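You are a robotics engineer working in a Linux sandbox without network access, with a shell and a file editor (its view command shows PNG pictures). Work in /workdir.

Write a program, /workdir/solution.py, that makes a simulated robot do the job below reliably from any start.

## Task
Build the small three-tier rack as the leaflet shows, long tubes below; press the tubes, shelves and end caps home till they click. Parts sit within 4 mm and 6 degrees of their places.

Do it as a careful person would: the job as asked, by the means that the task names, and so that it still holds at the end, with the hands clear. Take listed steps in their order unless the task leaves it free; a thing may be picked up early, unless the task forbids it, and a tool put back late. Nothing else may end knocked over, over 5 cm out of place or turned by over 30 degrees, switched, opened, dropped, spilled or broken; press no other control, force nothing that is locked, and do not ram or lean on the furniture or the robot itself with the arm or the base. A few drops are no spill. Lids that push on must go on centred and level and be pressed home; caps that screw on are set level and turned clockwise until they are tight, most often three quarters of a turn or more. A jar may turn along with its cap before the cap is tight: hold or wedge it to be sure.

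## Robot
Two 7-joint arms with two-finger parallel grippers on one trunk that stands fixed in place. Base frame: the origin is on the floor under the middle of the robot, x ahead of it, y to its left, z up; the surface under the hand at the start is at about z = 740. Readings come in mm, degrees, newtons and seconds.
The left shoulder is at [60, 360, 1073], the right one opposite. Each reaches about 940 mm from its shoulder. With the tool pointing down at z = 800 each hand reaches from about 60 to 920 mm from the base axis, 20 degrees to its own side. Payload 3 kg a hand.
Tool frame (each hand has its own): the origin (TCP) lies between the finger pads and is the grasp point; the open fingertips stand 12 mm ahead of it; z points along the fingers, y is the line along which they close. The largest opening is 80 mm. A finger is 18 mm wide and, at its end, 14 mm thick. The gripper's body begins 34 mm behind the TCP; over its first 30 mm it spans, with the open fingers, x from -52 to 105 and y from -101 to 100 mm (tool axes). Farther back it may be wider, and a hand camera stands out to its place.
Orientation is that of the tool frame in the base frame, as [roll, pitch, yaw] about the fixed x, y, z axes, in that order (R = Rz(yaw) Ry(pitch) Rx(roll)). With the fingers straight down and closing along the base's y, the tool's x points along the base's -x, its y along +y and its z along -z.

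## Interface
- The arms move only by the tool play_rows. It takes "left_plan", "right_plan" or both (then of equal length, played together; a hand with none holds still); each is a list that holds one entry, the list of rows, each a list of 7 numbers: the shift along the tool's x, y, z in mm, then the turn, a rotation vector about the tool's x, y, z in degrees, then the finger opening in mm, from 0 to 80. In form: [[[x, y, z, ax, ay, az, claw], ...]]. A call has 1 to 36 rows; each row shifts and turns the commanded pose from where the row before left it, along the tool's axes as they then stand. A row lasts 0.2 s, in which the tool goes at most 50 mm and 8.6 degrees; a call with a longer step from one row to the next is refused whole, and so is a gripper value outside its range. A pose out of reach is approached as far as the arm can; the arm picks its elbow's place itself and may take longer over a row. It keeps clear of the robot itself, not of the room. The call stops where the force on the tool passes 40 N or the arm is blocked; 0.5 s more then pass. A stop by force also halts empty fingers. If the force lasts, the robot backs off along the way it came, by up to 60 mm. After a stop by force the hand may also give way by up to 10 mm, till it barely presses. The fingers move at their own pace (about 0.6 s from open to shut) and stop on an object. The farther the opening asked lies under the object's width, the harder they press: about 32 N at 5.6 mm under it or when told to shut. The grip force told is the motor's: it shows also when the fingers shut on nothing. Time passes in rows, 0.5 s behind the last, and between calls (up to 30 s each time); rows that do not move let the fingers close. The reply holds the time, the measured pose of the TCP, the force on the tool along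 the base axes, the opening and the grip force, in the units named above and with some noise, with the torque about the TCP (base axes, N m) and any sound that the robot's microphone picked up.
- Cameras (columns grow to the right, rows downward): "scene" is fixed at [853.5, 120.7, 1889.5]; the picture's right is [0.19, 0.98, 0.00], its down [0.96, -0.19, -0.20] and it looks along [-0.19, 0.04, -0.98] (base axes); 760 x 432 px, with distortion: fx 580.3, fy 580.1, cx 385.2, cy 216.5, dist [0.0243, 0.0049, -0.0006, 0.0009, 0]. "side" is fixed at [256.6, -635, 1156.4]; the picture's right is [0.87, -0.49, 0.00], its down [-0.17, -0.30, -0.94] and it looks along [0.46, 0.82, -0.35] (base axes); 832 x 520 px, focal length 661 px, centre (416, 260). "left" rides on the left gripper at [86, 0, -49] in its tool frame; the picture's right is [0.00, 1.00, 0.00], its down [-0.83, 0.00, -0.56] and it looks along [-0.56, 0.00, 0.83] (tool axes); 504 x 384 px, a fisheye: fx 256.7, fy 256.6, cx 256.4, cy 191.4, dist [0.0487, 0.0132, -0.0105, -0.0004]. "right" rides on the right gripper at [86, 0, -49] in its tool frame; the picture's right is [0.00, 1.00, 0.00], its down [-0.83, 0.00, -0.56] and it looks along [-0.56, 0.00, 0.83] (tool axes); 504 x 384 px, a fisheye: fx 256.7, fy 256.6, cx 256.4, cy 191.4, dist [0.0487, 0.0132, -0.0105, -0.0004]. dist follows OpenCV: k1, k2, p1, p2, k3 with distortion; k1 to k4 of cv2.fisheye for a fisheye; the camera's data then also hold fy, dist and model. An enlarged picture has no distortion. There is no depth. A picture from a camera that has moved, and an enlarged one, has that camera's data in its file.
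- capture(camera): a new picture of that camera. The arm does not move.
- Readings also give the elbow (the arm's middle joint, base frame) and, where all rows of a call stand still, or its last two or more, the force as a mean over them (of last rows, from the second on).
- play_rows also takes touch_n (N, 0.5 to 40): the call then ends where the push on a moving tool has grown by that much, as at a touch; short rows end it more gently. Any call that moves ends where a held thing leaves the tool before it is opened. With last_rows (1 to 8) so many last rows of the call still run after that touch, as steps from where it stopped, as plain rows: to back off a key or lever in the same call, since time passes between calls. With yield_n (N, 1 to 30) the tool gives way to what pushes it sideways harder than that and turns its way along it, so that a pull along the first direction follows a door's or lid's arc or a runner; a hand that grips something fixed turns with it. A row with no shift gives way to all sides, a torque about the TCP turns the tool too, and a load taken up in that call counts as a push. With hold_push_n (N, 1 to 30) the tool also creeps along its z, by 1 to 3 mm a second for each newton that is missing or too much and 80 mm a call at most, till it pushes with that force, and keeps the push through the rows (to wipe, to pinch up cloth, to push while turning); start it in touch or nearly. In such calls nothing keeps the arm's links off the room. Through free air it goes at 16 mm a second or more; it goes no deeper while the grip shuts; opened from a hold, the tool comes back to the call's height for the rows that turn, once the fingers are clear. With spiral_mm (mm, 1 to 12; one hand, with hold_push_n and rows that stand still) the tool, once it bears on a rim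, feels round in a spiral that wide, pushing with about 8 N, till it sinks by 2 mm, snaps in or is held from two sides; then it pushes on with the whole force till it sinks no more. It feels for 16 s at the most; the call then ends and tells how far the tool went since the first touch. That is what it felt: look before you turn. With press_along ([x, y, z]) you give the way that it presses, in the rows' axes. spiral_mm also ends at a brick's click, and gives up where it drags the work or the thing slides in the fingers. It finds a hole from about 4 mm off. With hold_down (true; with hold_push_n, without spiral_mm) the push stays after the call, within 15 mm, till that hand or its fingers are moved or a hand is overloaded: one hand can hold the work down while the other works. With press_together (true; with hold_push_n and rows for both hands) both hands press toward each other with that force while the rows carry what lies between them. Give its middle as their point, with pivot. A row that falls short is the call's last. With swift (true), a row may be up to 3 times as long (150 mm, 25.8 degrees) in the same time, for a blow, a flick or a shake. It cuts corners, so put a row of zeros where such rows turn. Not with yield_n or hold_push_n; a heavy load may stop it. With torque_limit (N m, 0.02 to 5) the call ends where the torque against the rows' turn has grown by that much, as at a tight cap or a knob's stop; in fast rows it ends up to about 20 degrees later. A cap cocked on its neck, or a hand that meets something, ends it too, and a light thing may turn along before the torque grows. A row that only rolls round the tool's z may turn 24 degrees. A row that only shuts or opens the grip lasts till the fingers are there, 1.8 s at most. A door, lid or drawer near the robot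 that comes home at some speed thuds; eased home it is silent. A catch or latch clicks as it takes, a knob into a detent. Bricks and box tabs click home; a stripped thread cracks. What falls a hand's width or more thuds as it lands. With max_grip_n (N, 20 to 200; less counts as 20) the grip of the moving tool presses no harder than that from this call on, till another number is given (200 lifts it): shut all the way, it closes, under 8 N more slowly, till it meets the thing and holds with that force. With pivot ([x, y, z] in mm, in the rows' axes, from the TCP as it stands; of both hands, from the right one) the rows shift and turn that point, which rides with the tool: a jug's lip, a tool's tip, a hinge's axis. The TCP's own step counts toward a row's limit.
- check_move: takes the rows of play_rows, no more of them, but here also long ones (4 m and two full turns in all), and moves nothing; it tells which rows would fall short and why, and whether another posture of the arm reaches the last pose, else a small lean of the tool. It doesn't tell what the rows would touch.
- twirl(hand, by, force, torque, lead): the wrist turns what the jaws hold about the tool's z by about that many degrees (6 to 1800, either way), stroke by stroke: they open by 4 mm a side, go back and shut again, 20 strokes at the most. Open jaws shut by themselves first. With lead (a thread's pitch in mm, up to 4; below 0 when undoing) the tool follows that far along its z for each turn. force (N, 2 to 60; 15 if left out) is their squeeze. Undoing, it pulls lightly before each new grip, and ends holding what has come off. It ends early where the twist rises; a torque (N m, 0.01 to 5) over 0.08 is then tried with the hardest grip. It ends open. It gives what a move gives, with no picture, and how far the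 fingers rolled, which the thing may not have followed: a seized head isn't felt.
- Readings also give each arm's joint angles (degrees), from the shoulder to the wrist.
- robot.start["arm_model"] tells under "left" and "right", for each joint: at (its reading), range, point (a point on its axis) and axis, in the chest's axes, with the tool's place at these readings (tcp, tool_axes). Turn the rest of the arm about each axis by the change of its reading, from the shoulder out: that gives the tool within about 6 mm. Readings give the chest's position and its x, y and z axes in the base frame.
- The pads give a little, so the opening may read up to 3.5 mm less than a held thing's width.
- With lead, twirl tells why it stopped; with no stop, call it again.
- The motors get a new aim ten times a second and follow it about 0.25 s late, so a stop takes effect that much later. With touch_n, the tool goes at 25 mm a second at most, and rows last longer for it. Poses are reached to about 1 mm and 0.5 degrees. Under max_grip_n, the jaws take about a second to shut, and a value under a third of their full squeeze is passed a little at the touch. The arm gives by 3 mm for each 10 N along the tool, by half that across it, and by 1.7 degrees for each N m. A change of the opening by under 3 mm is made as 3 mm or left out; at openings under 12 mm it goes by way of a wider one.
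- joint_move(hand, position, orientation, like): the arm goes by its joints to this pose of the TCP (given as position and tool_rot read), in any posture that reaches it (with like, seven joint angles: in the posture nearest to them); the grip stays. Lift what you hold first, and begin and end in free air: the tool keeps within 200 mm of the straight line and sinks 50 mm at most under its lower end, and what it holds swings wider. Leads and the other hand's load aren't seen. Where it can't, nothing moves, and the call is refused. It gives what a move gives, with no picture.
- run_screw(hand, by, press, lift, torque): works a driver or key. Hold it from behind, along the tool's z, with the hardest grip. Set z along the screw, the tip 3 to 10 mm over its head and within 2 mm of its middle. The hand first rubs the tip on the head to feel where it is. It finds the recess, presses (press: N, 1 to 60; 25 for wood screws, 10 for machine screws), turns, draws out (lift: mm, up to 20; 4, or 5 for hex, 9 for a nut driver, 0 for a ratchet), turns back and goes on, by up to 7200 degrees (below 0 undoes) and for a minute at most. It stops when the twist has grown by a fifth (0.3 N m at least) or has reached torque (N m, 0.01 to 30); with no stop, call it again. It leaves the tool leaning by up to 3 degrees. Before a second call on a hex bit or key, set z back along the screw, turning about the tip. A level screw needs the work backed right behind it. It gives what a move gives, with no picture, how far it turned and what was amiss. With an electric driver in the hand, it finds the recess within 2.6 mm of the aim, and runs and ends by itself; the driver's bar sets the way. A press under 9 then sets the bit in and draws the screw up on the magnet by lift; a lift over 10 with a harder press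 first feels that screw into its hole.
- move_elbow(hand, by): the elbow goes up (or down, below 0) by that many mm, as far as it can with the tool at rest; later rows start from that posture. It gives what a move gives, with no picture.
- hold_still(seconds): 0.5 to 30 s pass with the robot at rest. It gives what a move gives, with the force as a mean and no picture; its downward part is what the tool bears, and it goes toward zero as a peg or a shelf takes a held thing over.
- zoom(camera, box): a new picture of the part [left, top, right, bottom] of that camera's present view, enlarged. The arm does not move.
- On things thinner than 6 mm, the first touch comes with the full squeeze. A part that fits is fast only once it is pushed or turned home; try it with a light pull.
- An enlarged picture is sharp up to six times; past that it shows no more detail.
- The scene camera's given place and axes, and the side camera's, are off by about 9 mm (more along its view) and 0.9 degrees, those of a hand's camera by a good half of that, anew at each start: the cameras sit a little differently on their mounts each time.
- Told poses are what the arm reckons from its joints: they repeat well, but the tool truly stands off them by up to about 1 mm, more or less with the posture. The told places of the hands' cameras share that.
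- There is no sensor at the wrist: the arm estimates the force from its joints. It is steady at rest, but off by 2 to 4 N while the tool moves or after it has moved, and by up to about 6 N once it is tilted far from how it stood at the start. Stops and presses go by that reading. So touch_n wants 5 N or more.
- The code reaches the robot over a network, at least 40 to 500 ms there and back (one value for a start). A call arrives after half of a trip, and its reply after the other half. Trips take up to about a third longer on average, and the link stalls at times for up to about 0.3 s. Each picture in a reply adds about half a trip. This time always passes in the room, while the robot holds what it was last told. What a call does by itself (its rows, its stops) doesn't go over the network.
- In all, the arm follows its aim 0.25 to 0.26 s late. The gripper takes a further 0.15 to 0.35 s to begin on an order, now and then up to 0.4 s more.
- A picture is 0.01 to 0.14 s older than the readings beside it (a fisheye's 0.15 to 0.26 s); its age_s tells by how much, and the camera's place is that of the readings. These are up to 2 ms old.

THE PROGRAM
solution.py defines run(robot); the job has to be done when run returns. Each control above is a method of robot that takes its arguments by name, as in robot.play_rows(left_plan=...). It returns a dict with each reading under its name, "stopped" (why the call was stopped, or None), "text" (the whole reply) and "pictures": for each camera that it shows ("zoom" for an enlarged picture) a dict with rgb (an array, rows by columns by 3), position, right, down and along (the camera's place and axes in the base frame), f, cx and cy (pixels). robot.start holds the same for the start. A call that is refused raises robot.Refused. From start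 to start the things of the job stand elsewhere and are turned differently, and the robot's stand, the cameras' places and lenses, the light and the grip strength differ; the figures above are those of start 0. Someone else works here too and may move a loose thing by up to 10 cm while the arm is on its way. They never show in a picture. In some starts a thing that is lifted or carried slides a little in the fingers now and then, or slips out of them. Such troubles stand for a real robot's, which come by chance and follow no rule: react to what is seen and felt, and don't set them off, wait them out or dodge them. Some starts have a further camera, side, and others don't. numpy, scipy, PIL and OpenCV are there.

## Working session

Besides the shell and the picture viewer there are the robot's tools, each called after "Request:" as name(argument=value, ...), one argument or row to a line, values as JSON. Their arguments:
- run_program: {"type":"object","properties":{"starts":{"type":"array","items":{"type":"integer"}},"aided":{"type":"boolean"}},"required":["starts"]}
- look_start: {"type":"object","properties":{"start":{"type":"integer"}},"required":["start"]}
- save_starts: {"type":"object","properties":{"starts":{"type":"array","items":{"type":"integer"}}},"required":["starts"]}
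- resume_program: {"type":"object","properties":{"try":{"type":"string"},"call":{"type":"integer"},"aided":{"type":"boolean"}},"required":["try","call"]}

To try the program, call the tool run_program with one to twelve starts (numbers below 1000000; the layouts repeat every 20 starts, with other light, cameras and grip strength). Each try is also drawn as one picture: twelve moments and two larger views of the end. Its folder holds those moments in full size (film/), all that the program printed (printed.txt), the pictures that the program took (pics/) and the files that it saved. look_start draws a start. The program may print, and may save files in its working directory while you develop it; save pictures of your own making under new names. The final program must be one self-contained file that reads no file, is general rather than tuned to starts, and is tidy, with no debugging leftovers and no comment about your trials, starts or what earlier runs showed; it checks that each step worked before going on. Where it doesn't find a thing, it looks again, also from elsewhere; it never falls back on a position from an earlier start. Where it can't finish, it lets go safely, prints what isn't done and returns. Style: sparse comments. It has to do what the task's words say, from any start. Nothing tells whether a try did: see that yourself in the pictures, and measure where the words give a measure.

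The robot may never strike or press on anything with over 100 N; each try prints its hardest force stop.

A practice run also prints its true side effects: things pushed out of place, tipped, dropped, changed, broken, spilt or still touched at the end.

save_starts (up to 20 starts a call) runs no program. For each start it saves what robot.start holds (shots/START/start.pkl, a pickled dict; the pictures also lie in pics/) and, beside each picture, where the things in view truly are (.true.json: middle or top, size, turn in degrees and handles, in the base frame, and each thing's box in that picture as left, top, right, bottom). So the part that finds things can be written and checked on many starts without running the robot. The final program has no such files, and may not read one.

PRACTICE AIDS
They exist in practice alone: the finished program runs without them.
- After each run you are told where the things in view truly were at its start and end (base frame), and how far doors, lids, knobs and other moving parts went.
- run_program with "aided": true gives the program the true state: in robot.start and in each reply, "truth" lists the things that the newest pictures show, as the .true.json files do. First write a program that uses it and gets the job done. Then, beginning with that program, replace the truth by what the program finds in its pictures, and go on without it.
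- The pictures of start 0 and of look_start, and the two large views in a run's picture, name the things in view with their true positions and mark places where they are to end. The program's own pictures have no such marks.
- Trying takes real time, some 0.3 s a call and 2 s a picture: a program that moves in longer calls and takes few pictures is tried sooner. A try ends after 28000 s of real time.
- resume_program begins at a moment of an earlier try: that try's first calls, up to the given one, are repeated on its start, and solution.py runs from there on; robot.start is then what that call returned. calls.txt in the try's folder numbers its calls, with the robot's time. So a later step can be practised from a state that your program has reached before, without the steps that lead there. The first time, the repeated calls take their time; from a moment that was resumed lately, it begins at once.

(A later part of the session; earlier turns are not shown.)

```bash
cd /workdir; wc -l src/*.py; cat dev/build.py; cat src/f_job.py
```

```text
   267 src/a_geom.py
   249 src/b_view.py
   214 src/c_map.py
   156 src/d_arm.py
   528 src/e_plan.py
   533 src/f_job.py
   138 src/z_dev.py
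  2085 total
import sys,re,glob
mode=sys.argv[1] if len(sys.argv)>1 else 'dev'
s=''.join(open(f).read() for f in sorted(glob.glob('/workdir/src/[a-y]_*.py')))
if mode=='final':
    s=''.join(l for l in s.splitlines(True) if not l.strip().startswith('log(') and not l.rstrip().endswith('# dev'))
else:
    s+=open('/workdir/src/z_dev.py').read()+f"STOP={mode!r}\nSAVE={'save' in sys.argv}\n"+'(shifter if np.random.default_rng().random()<.35 else harness)()\n'*('both' in sys.argv)+'shifter()\n'*('shifts' in sys.argv)+'harness()\n'*('drops' in sys.argv)+'toppler()\n'*('topple' in sys.argv)+'righter()\n'*('right' in sys.argv)
open('/workdir/solution.py','w').write(s); compile(s,'solution.py','exec'); print(len(s.splitlines()),'lines')


# ---------------------------------------------------------------- the job

LOOKOUTS = [(480, 370, -12), (660, 370, 0), (640, 90, 0), (470, 90, -12)]
LOOKOUT_HEIGHT, LOOKOUT_SHIFTS = 1100, (0, 45, -35)
STEPS = [LONG] * 4 + [PANEL] * 2 + [BLUE] + [SHORT] * 4 + [PANEL] * 2 + [RED] + [CAP] * 4
NUDGES = [(0, 0), (0, 0), (2.5, 0), (-2.5, 0), (0, 2), (0, -2)]


def around(T, low, high):
    return apply(T, Box(low, high).corners())


class Job:
    def __init__(self, robot):
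        self.arms = [Arm(robot, "left"), Arm(robot, "right")]
        self.planner = Planner(self.arms)
        self.world = self.site = self.to_press = self.dropped = None
        self.todo = list(STEPS)
        self.just_surveyed, self.shifts = False, 0

    # ------------------------------------------------------------ getting about

    def park(self, arm):
        if not arm.parked:
            arm.follow((self.world.route(arm, arm.home) if self.world else []) + [arm.home])
            arm.straighten()
            arm.parked = True

    def travel(self, arm, goal, rest=2):
        for other in self.arms:
            if other is not arm:
                self.park(other)
        step = 21 if arm.load else 40
        arm.follow(self.world.route(arm, goal) if self.world else [goal], step)
        arm.straighten()
        arm.follow([goal], step, rest=rest)

    # ------------------------------------------------------------ looking

    def wide_views(self, shift):
        views = []
        for arm in sorted(self.arms, key=lambda arm: arm.parked):
            for x, y, tilt in LOOKOUTS:
                self.travel(arm, down((x + shift, (y - shift) * arm.sign, LOOKOUT_HEIGHT), 0, tilt))
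                views.append(arm.look())
        return views

    def missing(self):
        """How many parts of each kind are needed but not known to stand anywhere."""
        needed = Counter(self.todo + [BLOCK] + [BLACK] * (not self.world.rack))
        return needed - Counter(part.kind for part in self.world.parts)

    def take_stock(self, views):
        """Finds the table and the large parts anew. Returns leads to the small parts, likeliest first."""
        keep_views(self, views)  # dev
        rack = self.world and self.world.rack
        blockers, standing, parts = [], [], []
        if rack:
            self.find_rack(nearest(views, rack.deck.T, 1)[0], wide=True)
            blockers, standing = rack.block(rack.surface[:, 2].max()), [rack.deck]
        survey = Survey(views, blockers)
        for kind in [kind for kind in (RED, BLUE) if kind in self.todo] + [BLOCK] + [BLACK] * (not rack):
            T = survey.find_large(kind, footprint(standing + parts, 40))
            parts += [Part(kind, T)] if T is not None else self.world.of(BLOCK) if rack and kind is BLOCK else []
        room = self.world.room if rack else Room(survey.table_top(parts), (-540, 540))
        self.world, self.just_surveyed = World(room, parts, rack), True
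        self.last_survey = map_picture(survey, room)  # dev
        allowed = (room.edge_distance > 6) & (room.far_distance > 15) & ~footprint(standing + parts, 8)
        tubes = [tube for block in self.world.of(BLOCK) for tube in survey.find_tubes(block) if tube.kind in self.todo]
        lying = survey.find_lying(self.todo[0], allowed, models(parts)) if rack and self.todo[0] in TUBES else []
        return survey.find_small(self.missing(), allowed, models(parts + tubes)) + lying + tubes

    def first_stock(self, views):
        for lead in self.take_stock(views):
            if lead.kind in self.missing() and not lead.lean:
                self.world = self.world.with_part(lead)
        show_world(self, self.last_survey)  # dev

    def on_top_of_things(self, views):
        """Leads to missing panels and caps on a shelf or on the block."""
        survey, rack = Survey(views), self.world.rack
        for thing in self.world.of(BLUE, RED, BLOCK) + ([rack.deck] if rack and rack.deck.kind is not BLACK else []):
            floor = thing.T[2, 3] - TABLE + (BLOCK.height if thing.kind is BLOCK else CLOTH_HEIGHT)
            if PANEL in self.missing() or CAP in self.missing():
                yield from survey.find_small(self.missing(), footprint([thing], 0), floor=floor)[:2]

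    def survey(self):
        """Looks over the whole table anew. Small parts that aren't where they were get a close look."""
        views, tried = [], []
        for shift in LOOKOUT_SHIFTS:
            views += self.wide_views(shift)
            known = [part for part in self.world.parts if part.kind in SMALL]
            leads = self.take_stock(views)
            for part in known:
                if any(part.near(lead, 6) for lead in leads):
                    self.world = self.world.with_part(part)
            for lead in chain(leads, known, self.on_top_of_things(views)):
                settled = self.world.parts + [part for part in tried if part.lean == lead.lean]
                if lead.kind in self.missing() and not any(lead.near(part, 15) for part in settled):
                    tried += [] if self.inspect(lead) else [lead]
            show_world(self, self.last_survey)  # dev
            if not self.missing():
                return
            print("Not found yet:", ", ".join(kind.name for kind in self.missing()))

    def viewpoints(self, arm, centre, distance, lowest, wishes):
        """Tool poses that look at the centre, as near to each wish (turn, tilt, slant) as can be, and their cost."""
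        options, poses = list(product(range(-80, 81, 10), (-15, 0, 10, 20, 30), (24, 34))), []
        for turn, tilt, slant in options:
            R = down((0, 0, 0), arm.heading(centre) + turn, tilt)[:3, :3]
            ray = R @ [-np.sin(np.radians(slant)), 0, np.cos(np.radians(slant))]
            poses.append(frame(centre - distance * ray - R @ arm.mount[:3, 3], R))
        poses, rack = np.array(poses), self.world.rack
        costs = np.where(poses[:, 2, 3] < lowest, np.inf, self.world.costs(arm, poses, arm.opening, margin=30))
        if rack:
            costs += 30 * hidden(rack.block(rack.deck.T[2, 3]), (poses @ arm.mount)[:, :3, 3], centre, 12)
        costs = costs + norm((np.array(options) - np.array(wishes)[:, None]) / (5, 3, 6), axis=2)
        return poses[costs.argmin(1)], costs.min(1).sum()

    def close_views(self, T, low, high, tilt=0):
        """Enlarged pictures of a box from two sides, by the hand that gets there best."""
        centre, sides, views = apply(T, np.add(low, high) / 2), ((-45, tilt, 24), (45, tilt, 24)), []
        options = [(*self.viewpoints(arm, centre, distance, centre[2] + 70, sides), arm)
                   for distance in (190, 260, 340) for arm in self.arms]
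        poses, cost, arm = min(options, key=lambda option: option[1] + option[0][:, 2, 3].mean() / 30)
        log('close', arm.side, cost)
        for pose in poses if np.isfinite(cost) else ():
            self.travel(arm, pose)
            views.append(arm.look(around(T, low, high)))
        return views

    def inspect(self, lead):
        """Looks at a small part closely. If it is there, it joins the world as it stands or lies."""
        kind, blockers = lead.kind, self.world.beside(lead)
        views = self.close_views(lead.T, kind.box.lo - 20, kind.box.hi + 20)
        if not views:
            return False
        ways = [(0, 0), (180, 0), *product((90, 134), range(0, 360, 20))] if kind is CAP else [(lead.lean, 0)]
        guesses = [Part(kind, lead.stand @ flat(0, 0, 0, turn) @ resting(kind, lean)) for lean, turn in ways]
        fits = sorted((locate_part(views, guess, 12, 10, blockers=blockers) for guess in guesses), key=lambda f: -f[1])
        part, quality = likeliest((Part(kind, T), agreement(views, Part(kind, T), blockers)) for T, _ in fits[:6])
        for view in views: show(view, 'inspect', quality, (kind.model, part.T))  # dev
        log('INSPECT', kind.name, quality, part.xy, part.lean, yaw_of(part.T), versus(kind, part.T))
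        there = quality > (0.33 if kind in TUBES else 0.43)
        if there:
            self.world = self.world.with_part(part)
        return there

    def calibrate(self, arm, target, fittings=()):
        """Measures how the hand's camera is mounted by looking at one thing from several sides."""
        model = target.kind.model + placed(models(fittings), inv(target.T))
        height = max(part.kind.height for part in [target, *fittings])
        T, sightings, arm.error[:] = target.T, [], 0
        wishes = (0, 0, 24), (-80, 0, 24), (0, 30, 24), (80, 0, 24)
        for pose in self.viewpoints(arm, apply(T, UP * height / 2), 225 + height / 3, TABLE + height + 45, wishes)[0]:
            self.travel(arm, pose)
            x, y = np.array(target.kind.size[:2]) / 2 + 12
            view = arm.look(around(T, (-x, -y, 0), (x, y, height)))
            depths = steps(6 if sightings else 24, 6)[:, None] * unit(view.eye - T[:3, 3])
            guesses = [T] + [slide(view, model, frame(depth) @ T, 25, 2.5, (-2, 0, 2))[0] for depth in depths]
            seen, quality = likeliest(fit([view], model, guess, [9] * 3 + [1] * 3, (8, 6, 4, 3, 2)) for guess in guesses)
            show(view, 'cal', quality, (model, seen))  # dev
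            if quality > 0.55:
                points, tangents = view.outline(model, seen)
                sightings.append((view, points, *view.edges_near(seen, points, tangents, 2)))
                arm.error[:], T = solve_mounting(sightings, model, T, arm.error)
            log('mount', arm.side, arm.error, T[:3, 3], yaw_of(T), quality)
        if len(sightings) < 3:
            raise Trouble(f"the {target.kind.name} isn't where it was")

    def get_bearings(self):
        """The first look round, with each hand's camera calibrated on a thing that it shows."""
        for shift in LOOKOUT_SHIFTS * 2:
            try:
                views = self.wide_views(shift)
                self.first_stock(views)
                for arm, kind in zip(self.arms, (BLACK, BLOCK)):
                    if not self.world.of(kind):
                        raise Trouble(f"the {kind.name} isn't in sight")
                    self.calibrate(arm, self.world.of(kind)[0], self.world.of(*TUBES) if kind is BLOCK else ())
                self.first_stock(views)
                checkpoint(self, views)  # dev
                return
            except Trouble as trouble:
                print("Trouble:", trouble)
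        raise Trouble("too many troubles")

    def find_rack(self, view, blockers=(), wide=False):
        rack = self.world.rack
        T, quality = locate([view], rack.model, rack.deck.T, 6, 2, 4, blockers=[*blockers, *rack.clutter])
        if wide:
            guess = slide(view, rack.model, rack.deck.T, 110, 5, range(-48, 49, 4), blockers=blockers)[0]
            clutter = placed(rack.clutter, guess @ inv(rack.deck.T))
            T, quality = likeliest([(T, quality), locate([view], rack.model, guess, 6, 3, blockers=[*blockers, *clutter])])
        show(view, 'rack', quality, (rack.model, T))  # dev
        log('rack', quality, T[:3, 3], yaw_of(T), T[:3, 3] - rack.deck.T[:3, 3])
        if quality < 0.35:
            raise Trouble("the rack isn't where it was")
        rack.deck.T = flat(*T[:2, 3], rack.deck.T[2, 3], yaw_of(T))

    def find_part(self, arm, part):
        """Measures the part from close by. Unless all was just surveyed, a poor match means that it was moved."""
        kind = part.kind
        view = arm.look(around(part.T, kind.box.lo - (8, 8, 0), kind.box.hi + (8, 8, 0)))
        T, quality = locate_part([view], part, 7, 3.5, blockers=self.world.beside(part))
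        show(view, 'pick', quality, (kind.model, T))  # dev
        log('seen', kind.name, quality, T[:3, 3], yaw_of(T), T[:3, 3] - part.T[:3, 3], versus(kind, T))
        if quality < (0.3 if self.just_surveyed else 0.6 if kind in SHELVES else 0.42):
            self.world = self.world.without(part)
            raise Trouble(f"the {kind.name} isn't where it was")
        part.T = T

    def measure_load(self, arm, view):
        kind = arm.load.kind
        T, quality = find_held(view, kind, arm.taken, arm.knocked)
        log('held', kind.name, quality, untwist(T @ inv(arm.taken)))
        show(view, 'held', quality, (kind.model, view.tool @ T))  # dev
        if quality < 0.2:
            raise Trouble(f"the {kind.name} sits badly in the fingers")
        arm.load.T = T
        log('   true', versus(kind, view.tool @ T, view.tool))

    # ------------------------------------------------------------ handling

    def pick(self, move):
        arm, part, grip, name = move.arm, move.part, move.grip, move.part.kind.name
        log('PICK', name, arm.side, part.xy, move.cost, yaw_of(move.grasp), 180 - lean_of(move.grasp), 'SLEEVE' * (grip is BY_SLEEVE), 'ASIDE' * (move.seat is None))
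        offset = inv(part.T) @ move.grasp
        arm.opening, arm.grip, arm.knocked, arm.clicked = grip.opening, grip, False, False
        self.travel(arm, raised(move.grasp, grip.hover))
        self.find_part(arm, part)
        self.just_surveyed = False
        grasp = part.T @ offset
        above = raised(grasp, part.surface[:, 2].max() - grasp[2, 3] + 20)
        arm.follow([above], 15)
        if arm.lower(above, grasp, 5) > 3:
            raise Trouble(f"the fingers met something over the {name}")
        arm.set_opening(0)
        log('gripped', arm.read('grip_width'), arm.pose[2, 3] - grasp[2, 3])
        if not arm.holds():
            arm.set_opening(grip.opening)
            self.world = self.world.without(part)
            raise Trouble(f"the fingers missed the {name}")
        arm.taken = inv(arm.pose) @ part.T
        arm.taken[1, 3] -= apply(arm.taken, offset[:3, 3])[1]
        arm.load, self.world = Part(part.kind, arm.taken), self.world.without(part)
        arm.lift(32, 12)

    def set_down(self, arm, goal):
        """Stands the load on the table. A part that had toppled is looked at afterwards."""
        load, kind, righting = arm.load, arm.load.kind, arm.grip in TOPPLED.values()
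        goal = self.world.best_goal(arm, load, goal, arm.grip)[1]
        self.travel(arm, raised(goal, 35) @ inv(load.T))
        if kind in GRIPS and not righting:
            self.measure_load(arm, arm.look(apply(arm.pose, load.surface)))
        tool = goal @ inv(load.T)
        arm.follow([raised(tool, 30)], 10)
        if arm.lower(raised(tool, 30), raised(tool, -1), 4, 6) > 5:
            raise Trouble(f"something is under the {kind.name}")
        arm.release()
        part = arm.let_go.at_rest(TABLE if righting else goal[2, 3])
        if not righting:
            self.world = self.world.with_part(part)
        arm.lift(part.surface[:, 2].max() - arm.pose[2, 3] + 35, 15)
        if righting and not self.inspect(part):
            raise Trouble(f"the {kind.name} isn't where it was set down")

    def hand_over(self, move):
        """Passes a part that was taken toppled to the other hand. Returns what is left of the move."""
        giver, taker, kind = move.arm, move.taker, move.part.kind
        giving, taking, pose = meeting(giver, giver.load)
        back = flat(0, 0, -60)
        self.travel(giver, down(MEETING_PLACE, yaw_of(giving)), rest=0)
        taker.grip, taker.opening, taker.knocked, taker.clicked = GRIPS[kind], GRIPS[kind].opening + 6, True, False
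        try:
            giver.follow([giving], 20)
            taker.follow([taking @ back])
            if not taker.follow([taking], 5, touch_n=8):
                taker.set_opening(0)
            log('handover', taker.read('grip_width'), taker.read('force'), untwist(inv(taking) @ taker.pose), untwist(inv(giving) @ giver.pose), str(giver.read('joint angles')), str(taker.read('joint angles')))
            if taker.holds():
                taker.taken = inv(taker.pose) @ pose
                taker.load = Part(kind, taker.taken)
                giver.release()
        finally:
            holder, other = (taker, giver) if taker.load else (giver, taker)
            other.set_opening(other.grip.opening)
            other.follow([other.pose @ back, down(other.home[:3, 3], yaw_of(other.pose))], 25)
            holder.follow([down(MEETING_PLACE, yaw_of(holder.pose))])
        return replace(move, arm=taker) if holder is taker else replace(move, goal=move.part.T, seat=None)

    def back_off(self):
        """Lowers a load that is still held till it rests on something, lets go, and lifts the hands."""
        for arm in self.arms:
            if arm.load:
                arm.lower(arm.pose, raised(arm.pose, TABLE - apply(arm.pose, arm.load.surface)[:, 2].min()))
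                arm.release()
            if not arm.parked:
                arm.set_opening(max(arm.opening, 13))
                arm.lift(40, 12)

    # ------------------------------------------------------------ fitting

    def align(self, arm, seat, gap):
        """Hovers over the seat, measures load and rack in one picture, and returns the tool pose that seats the load."""
        rack, load, kind = self.world.rack, arm.load, arm.load.kind
        self.travel(arm, raised(rack.deck.T @ seat, gap) @ inv(load.T))
        x, y = np.array(kind.size[:2]) / 2 + 25
        most_lean = 0.8 if kind in SHELVES else 3 if kind is CAP else 1.2
        most_turn = 0.3 if kind in SHELVES else 0.7 if kind is PANEL else np.inf
        for attempt in range(4):
            if attempt:
                arm.follow([raised(rack.deck.T @ seat, gap) @ inv(load.T)], 10, rest=2)
            view = arm.look(around(rack.deck.T @ seat, (-x, -y, 10 - seat[2, 3]), (x, y, gap + kind.height)))
            self.measure_load(arm, view)
            held = arm.pose @ load.T
            self.find_rack(view, placed(kind.model, held))
            off = untwist(inv(rack.deck.T @ seat) @ held)
            log('align', off)
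            if norm(off[:2]) < 5 and norm(off[3:5]) < most_lean and abs(off[5]) < most_turn:
                break
        return frame((rack.deck.T @ seat - held)[:3, 3]) @ arm.pose

    def insert(self, arm, seat):
        """Brings the load onto its seat and lets go; a tube or cap only once it has clicked."""
        rack, kind = self.world.rack, arm.load.kind
        goal = rack.goal(kind, seat)
        seat = seat @ inv(goal) @ self.world.best_goal(arm, arm.load, goal, arm.grip)[1]
        entry, stop = rack.entry(kind), max(rack.shortfall(kind), 1.5)
        gap = entry + (0.3 * kind.height if kind in TUBES else 25 if kind is CAP else 9)
        for nudge in NUDGES:
            tool = self.align(arm, seat, gap)
            tool[:2, 3] += tool[:2, :2] @ nudge * (0.5 if kind is CAP else 1)
            short = arm.lower(raised(tool, gap), raised(tool, stop), 3)
            log('short', short, arm.read('force'), arm.read('wrist_torque'))
            entered = short < (2.5 if kind is CAP else 9 if kind in TUBES else 6)
            if arm.clicked and kind in ROUND or entered and self.settle(arm, seat):
                break
            arm.knocked = True
            arm.follow([raised(tool, gap)], 8)
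        else:
            raise Trouble(f"the {kind.name} won't go onto its seat")
        if kind is not PANEL:
            self.count_in(kind, seat, arm.clicked)
        arm.release()
        arm.follow([raised(tool, entry * (kind is PANEL) + 50)], 15, rest=2 * (kind is PANEL))
        if kind is PANEL and not self.find_on_seat(arm, kind, seat):
            raise Trouble("the side panel isn't on its tubes")

    def settle(self, arm, seat):
        """Pushes a tube or cap till it clicks, or sees that a shelf lies on all four tubes."""
        kind = arm.load.kind
        if kind not in ROUND:
            return kind is PANEL or self.lies_level(arm, seat)
        for force in (13, 22) if kind is CAP else (19, 27):
            touched = arm.follow([raised(arm.pose, -13)], 1.5, touch_n=force)
            log('press', arm.clicked, touched, arm.read('force'))
            if arm.clicked or not touched:
                break
        return arm.clicked

    def count_in(self, kind, seat, home):
        self.world = self.world.with_rack(self.world.rack.plus(kind, seat))
        self.todo.pop(0)
        if not home:
            self.to_press = Part(kind, HERE if kind in SHELVES else seat)
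        log('DONE', kind.name, len(self.todo))

    def lies_level(self, arm, seat):
        self.measure_load(arm, arm.look(apply(arm.pose, arm.load.surface)))
        held = arm.pose @ arm.load.T
        log('level', lean_of(held), held[2, 3] - (self.world.rack.deck.T @ seat)[2, 3])
        return lean_of(held) < 2 and held[2, 3] - (self.world.rack.deck.T @ seat)[2, 3] < 5.5

    def find_on_seat(self, arm, kind, seat):
        """Looks for a part that is no longer held on its seat, or on top of what leads to it."""
        rack, entry = self.world.rack, self.world.rack.entry(kind)
        T, low, high = rack.deck.T @ seat, kind.box.lo - 12, kind.box.hi + (12, 12, entry)
        outline = dict(blockers=placed(rack.model, rack.deck.T), silhouette=kind.dark)

        def best_fit(views):
            guesses = [raised(T, dz) for dz in (*range(0, int(rack.shortfall(kind)) + 8, 4), entry)]
            guesses += slide(views[0], kind.model, raised(T, entry), 8, 1, **outline)
            return likeliest(fit(views, kind.model, guess, (1.5, 1.5, 2, 0.1, 0.1, 0.3), (4, 3, 2, 2), **outline)
                             for guess in guesses)

        views = [arm.look(around(T, low, high))]
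        seen, quality = best_fit(views)
        if quality < 0.55:
            log('down1', quality, seen[2, 3] - T[2, 3])
            views = self.close_views(T, low, high, tilt=20) or views
            seen = best_fit(views)[0]
            quality = agreement(views, Part(kind, seen), outline["blockers"])
        height = seen[2, 3] - T[2, 3]
        for view in views: show(view, 'down', quality, (kind.model, seen))  # dev
        log('down', quality, height, versus(kind, seen))
        if quality < 0.4:
            return False
        if height < 0.75 * entry:
            self.count_in(kind, seat, height < 4 if kind is PANEL else arm.clicked)
        else:
            self.world = self.world.with_part(Part(kind, level(seen)))
        return True

    def fell_onto_seat(self, arm, kind, seat):
        rack = self.world.rack
        way = raised(rack.deck.T @ seat, rack.entry(kind) + 60)[:3, 3] - (arm.pose @ arm.taken)[:3, 3]
        if norm(way[:2]) > 60:
            return False
        arm.set_opening(arm.grip.opening)
        arm.follow([raised(arm.pose, max(way[2], 0)), frame(way) @ arm.pose], 15, rest=2)
        return self.find_on_seat(arm, kind, seat)

    def press(self, part):
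        """Presses a part that rests on its seat home with shut fingertips."""
        kind = part.kind
        top = apply(self.world.rack.deck.T @ part.T, UP * (CLOTH_HEIGHT if kind in SHELVES else kind.height))
        poses = np.array([down(top + 12 * UP, yaw) for yaw in range(0, 360, 10)])
        options = [(self.world.costs(arm, poses, 0, 45) + arm.parked, arm) for arm in self.arms]
        costs, arm = min(options, key=lambda option: option[0].min())
        tool = poses[costs.argmin()]
        arm.opening, arm.clicked = 0, False
        self.travel(arm, raised(tool, 45), rest=0)
        for force in (28, 35):
            arm.follow([raised(tool, 14)], 15)
            arm.lower(raised(tool, 14), raised(tool, -20), 2, force)
            log('pressed', arm.clicked, arm.pose[2, 3] - tool[2, 3], arm.read('force'))
            if arm.clicked:
                break
        else:
            print(f"The {kind.name} was pressed, but no click was heard.")
        self.to_press = None
        arm.follow([raised(tool, 45)], 15)

    # ------------------------------------------------------------ the whole

    def deliver(self, move, origin):
        """Places what the hand has taken, or else puts it back."""
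        arm, kind = move.arm, move.part.kind
        for attempt in range(3):
            try:
                if attempt:
                    arm.lift(min(70, 1150 - arm.pose[2, 3]), 15)
                if attempt and move.seat is not None:
                    arm.follow([arm.pose], rest=2)
                    self.find_rack(arm.look(), placed(arm.load.kind.model, arm.pose @ arm.load.T), wide=True)
                return self.set_down(arm, move.goal) if move.seat is None else self.insert(arm, move.seat)
            except Trouble as trouble:
                if isinstance(trouble, Slipped) and move.seat is not None and self.fell_onto_seat(arm, kind, move.seat):
                    return None
                if not arm.load:
                    self.dropped = arm.let_go.at_rest(TABLE)
                    raise
                print("Trouble:", trouble)
                log('TROUBLE', str(trouble))
        self.set_down(arm, origin)
        raise Trouble(f"the {kind.name} had to be put back")

    def shift_rack(self):
        """Carries the whole rack away from a part that fell too near it to be seen or taken."""
        world = self.world
        hiding = self.dropped and self.dropped.kind in self.missing()
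        move = self.planner.shift_rack(world.with_part(self.dropped) if hiding else world, self.todo)
        if not move:
            raise Trouble("the rack can't be moved")
        self.shifts += 1
        self.world, move.arm.let_go = World(world.room, world.parts + [move.part]), move.part
        try:
            self.pick(move)
            self.set_down(move.arm, move.goal)
        finally:
            self.back_off()
            self.world = world.with_rack(world.rack.moved_to(move.arm.let_go.T))
        self.survey()

    def step(self):
        if self.to_press:
            return self.press(self.to_press)
        if not self.world.rack and not self.world.of(BLACK):
            raise Trouble("no black shelf in sight")
        if not self.world.rack and (self.site is None or self.just_surveyed):
            self.site = self.planner.choose_site(self.world, self.todo)
        move = self.planner.next_move(self.world, self.site, self.todo)
        if move:
            self.pick(move)
            if move.taker:
                move = self.hand_over(move)
            return self.deliver(move, move.goal if move.part.lean else move.part.T)
        if self.world.rack and self.just_surveyed and self.shifts < 2:
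            return self.shift_rack()
        raise Trouble(f"no {(self.todo[0] if self.world.rack else BLACK).name} that can be placed")

    def build(self):
        self.get_bearings()
        troubles, in_doubt = 0, bool(self.missing())
        for _ in range(80):
            try:
                if in_doubt:
                    self.back_off()
                    self.survey()
                self.step()
                troubles, in_doubt = 0, False
            except Trouble as trouble:
                troubles, in_doubt = troubles + 1, True
                print("Trouble:", trouble)
                log('TROUBLE', str(trouble))
            if not self.todo and not self.to_press:
                return
            if troubles > 4:
                break
        raise Trouble("too many troubles")

    def withdraw(self):
        for arm in self.arms:
            for _ in range(3):
                try:
                    if arm.load:
                        self.back_off()
                    self.park(arm)
                except Trouble as trouble:
                    print("Trouble:", trouble)


def run(robot):
    job = Job(robot)
    try:
        job.build()
        print("The rack is built.")
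    except (Trouble, robot.Refused) as trouble:
        print(f"Stopped: {trouble}. Not fitted:", ", ".join(kind.name for kind in job.todo))
    job.withdraw()
```

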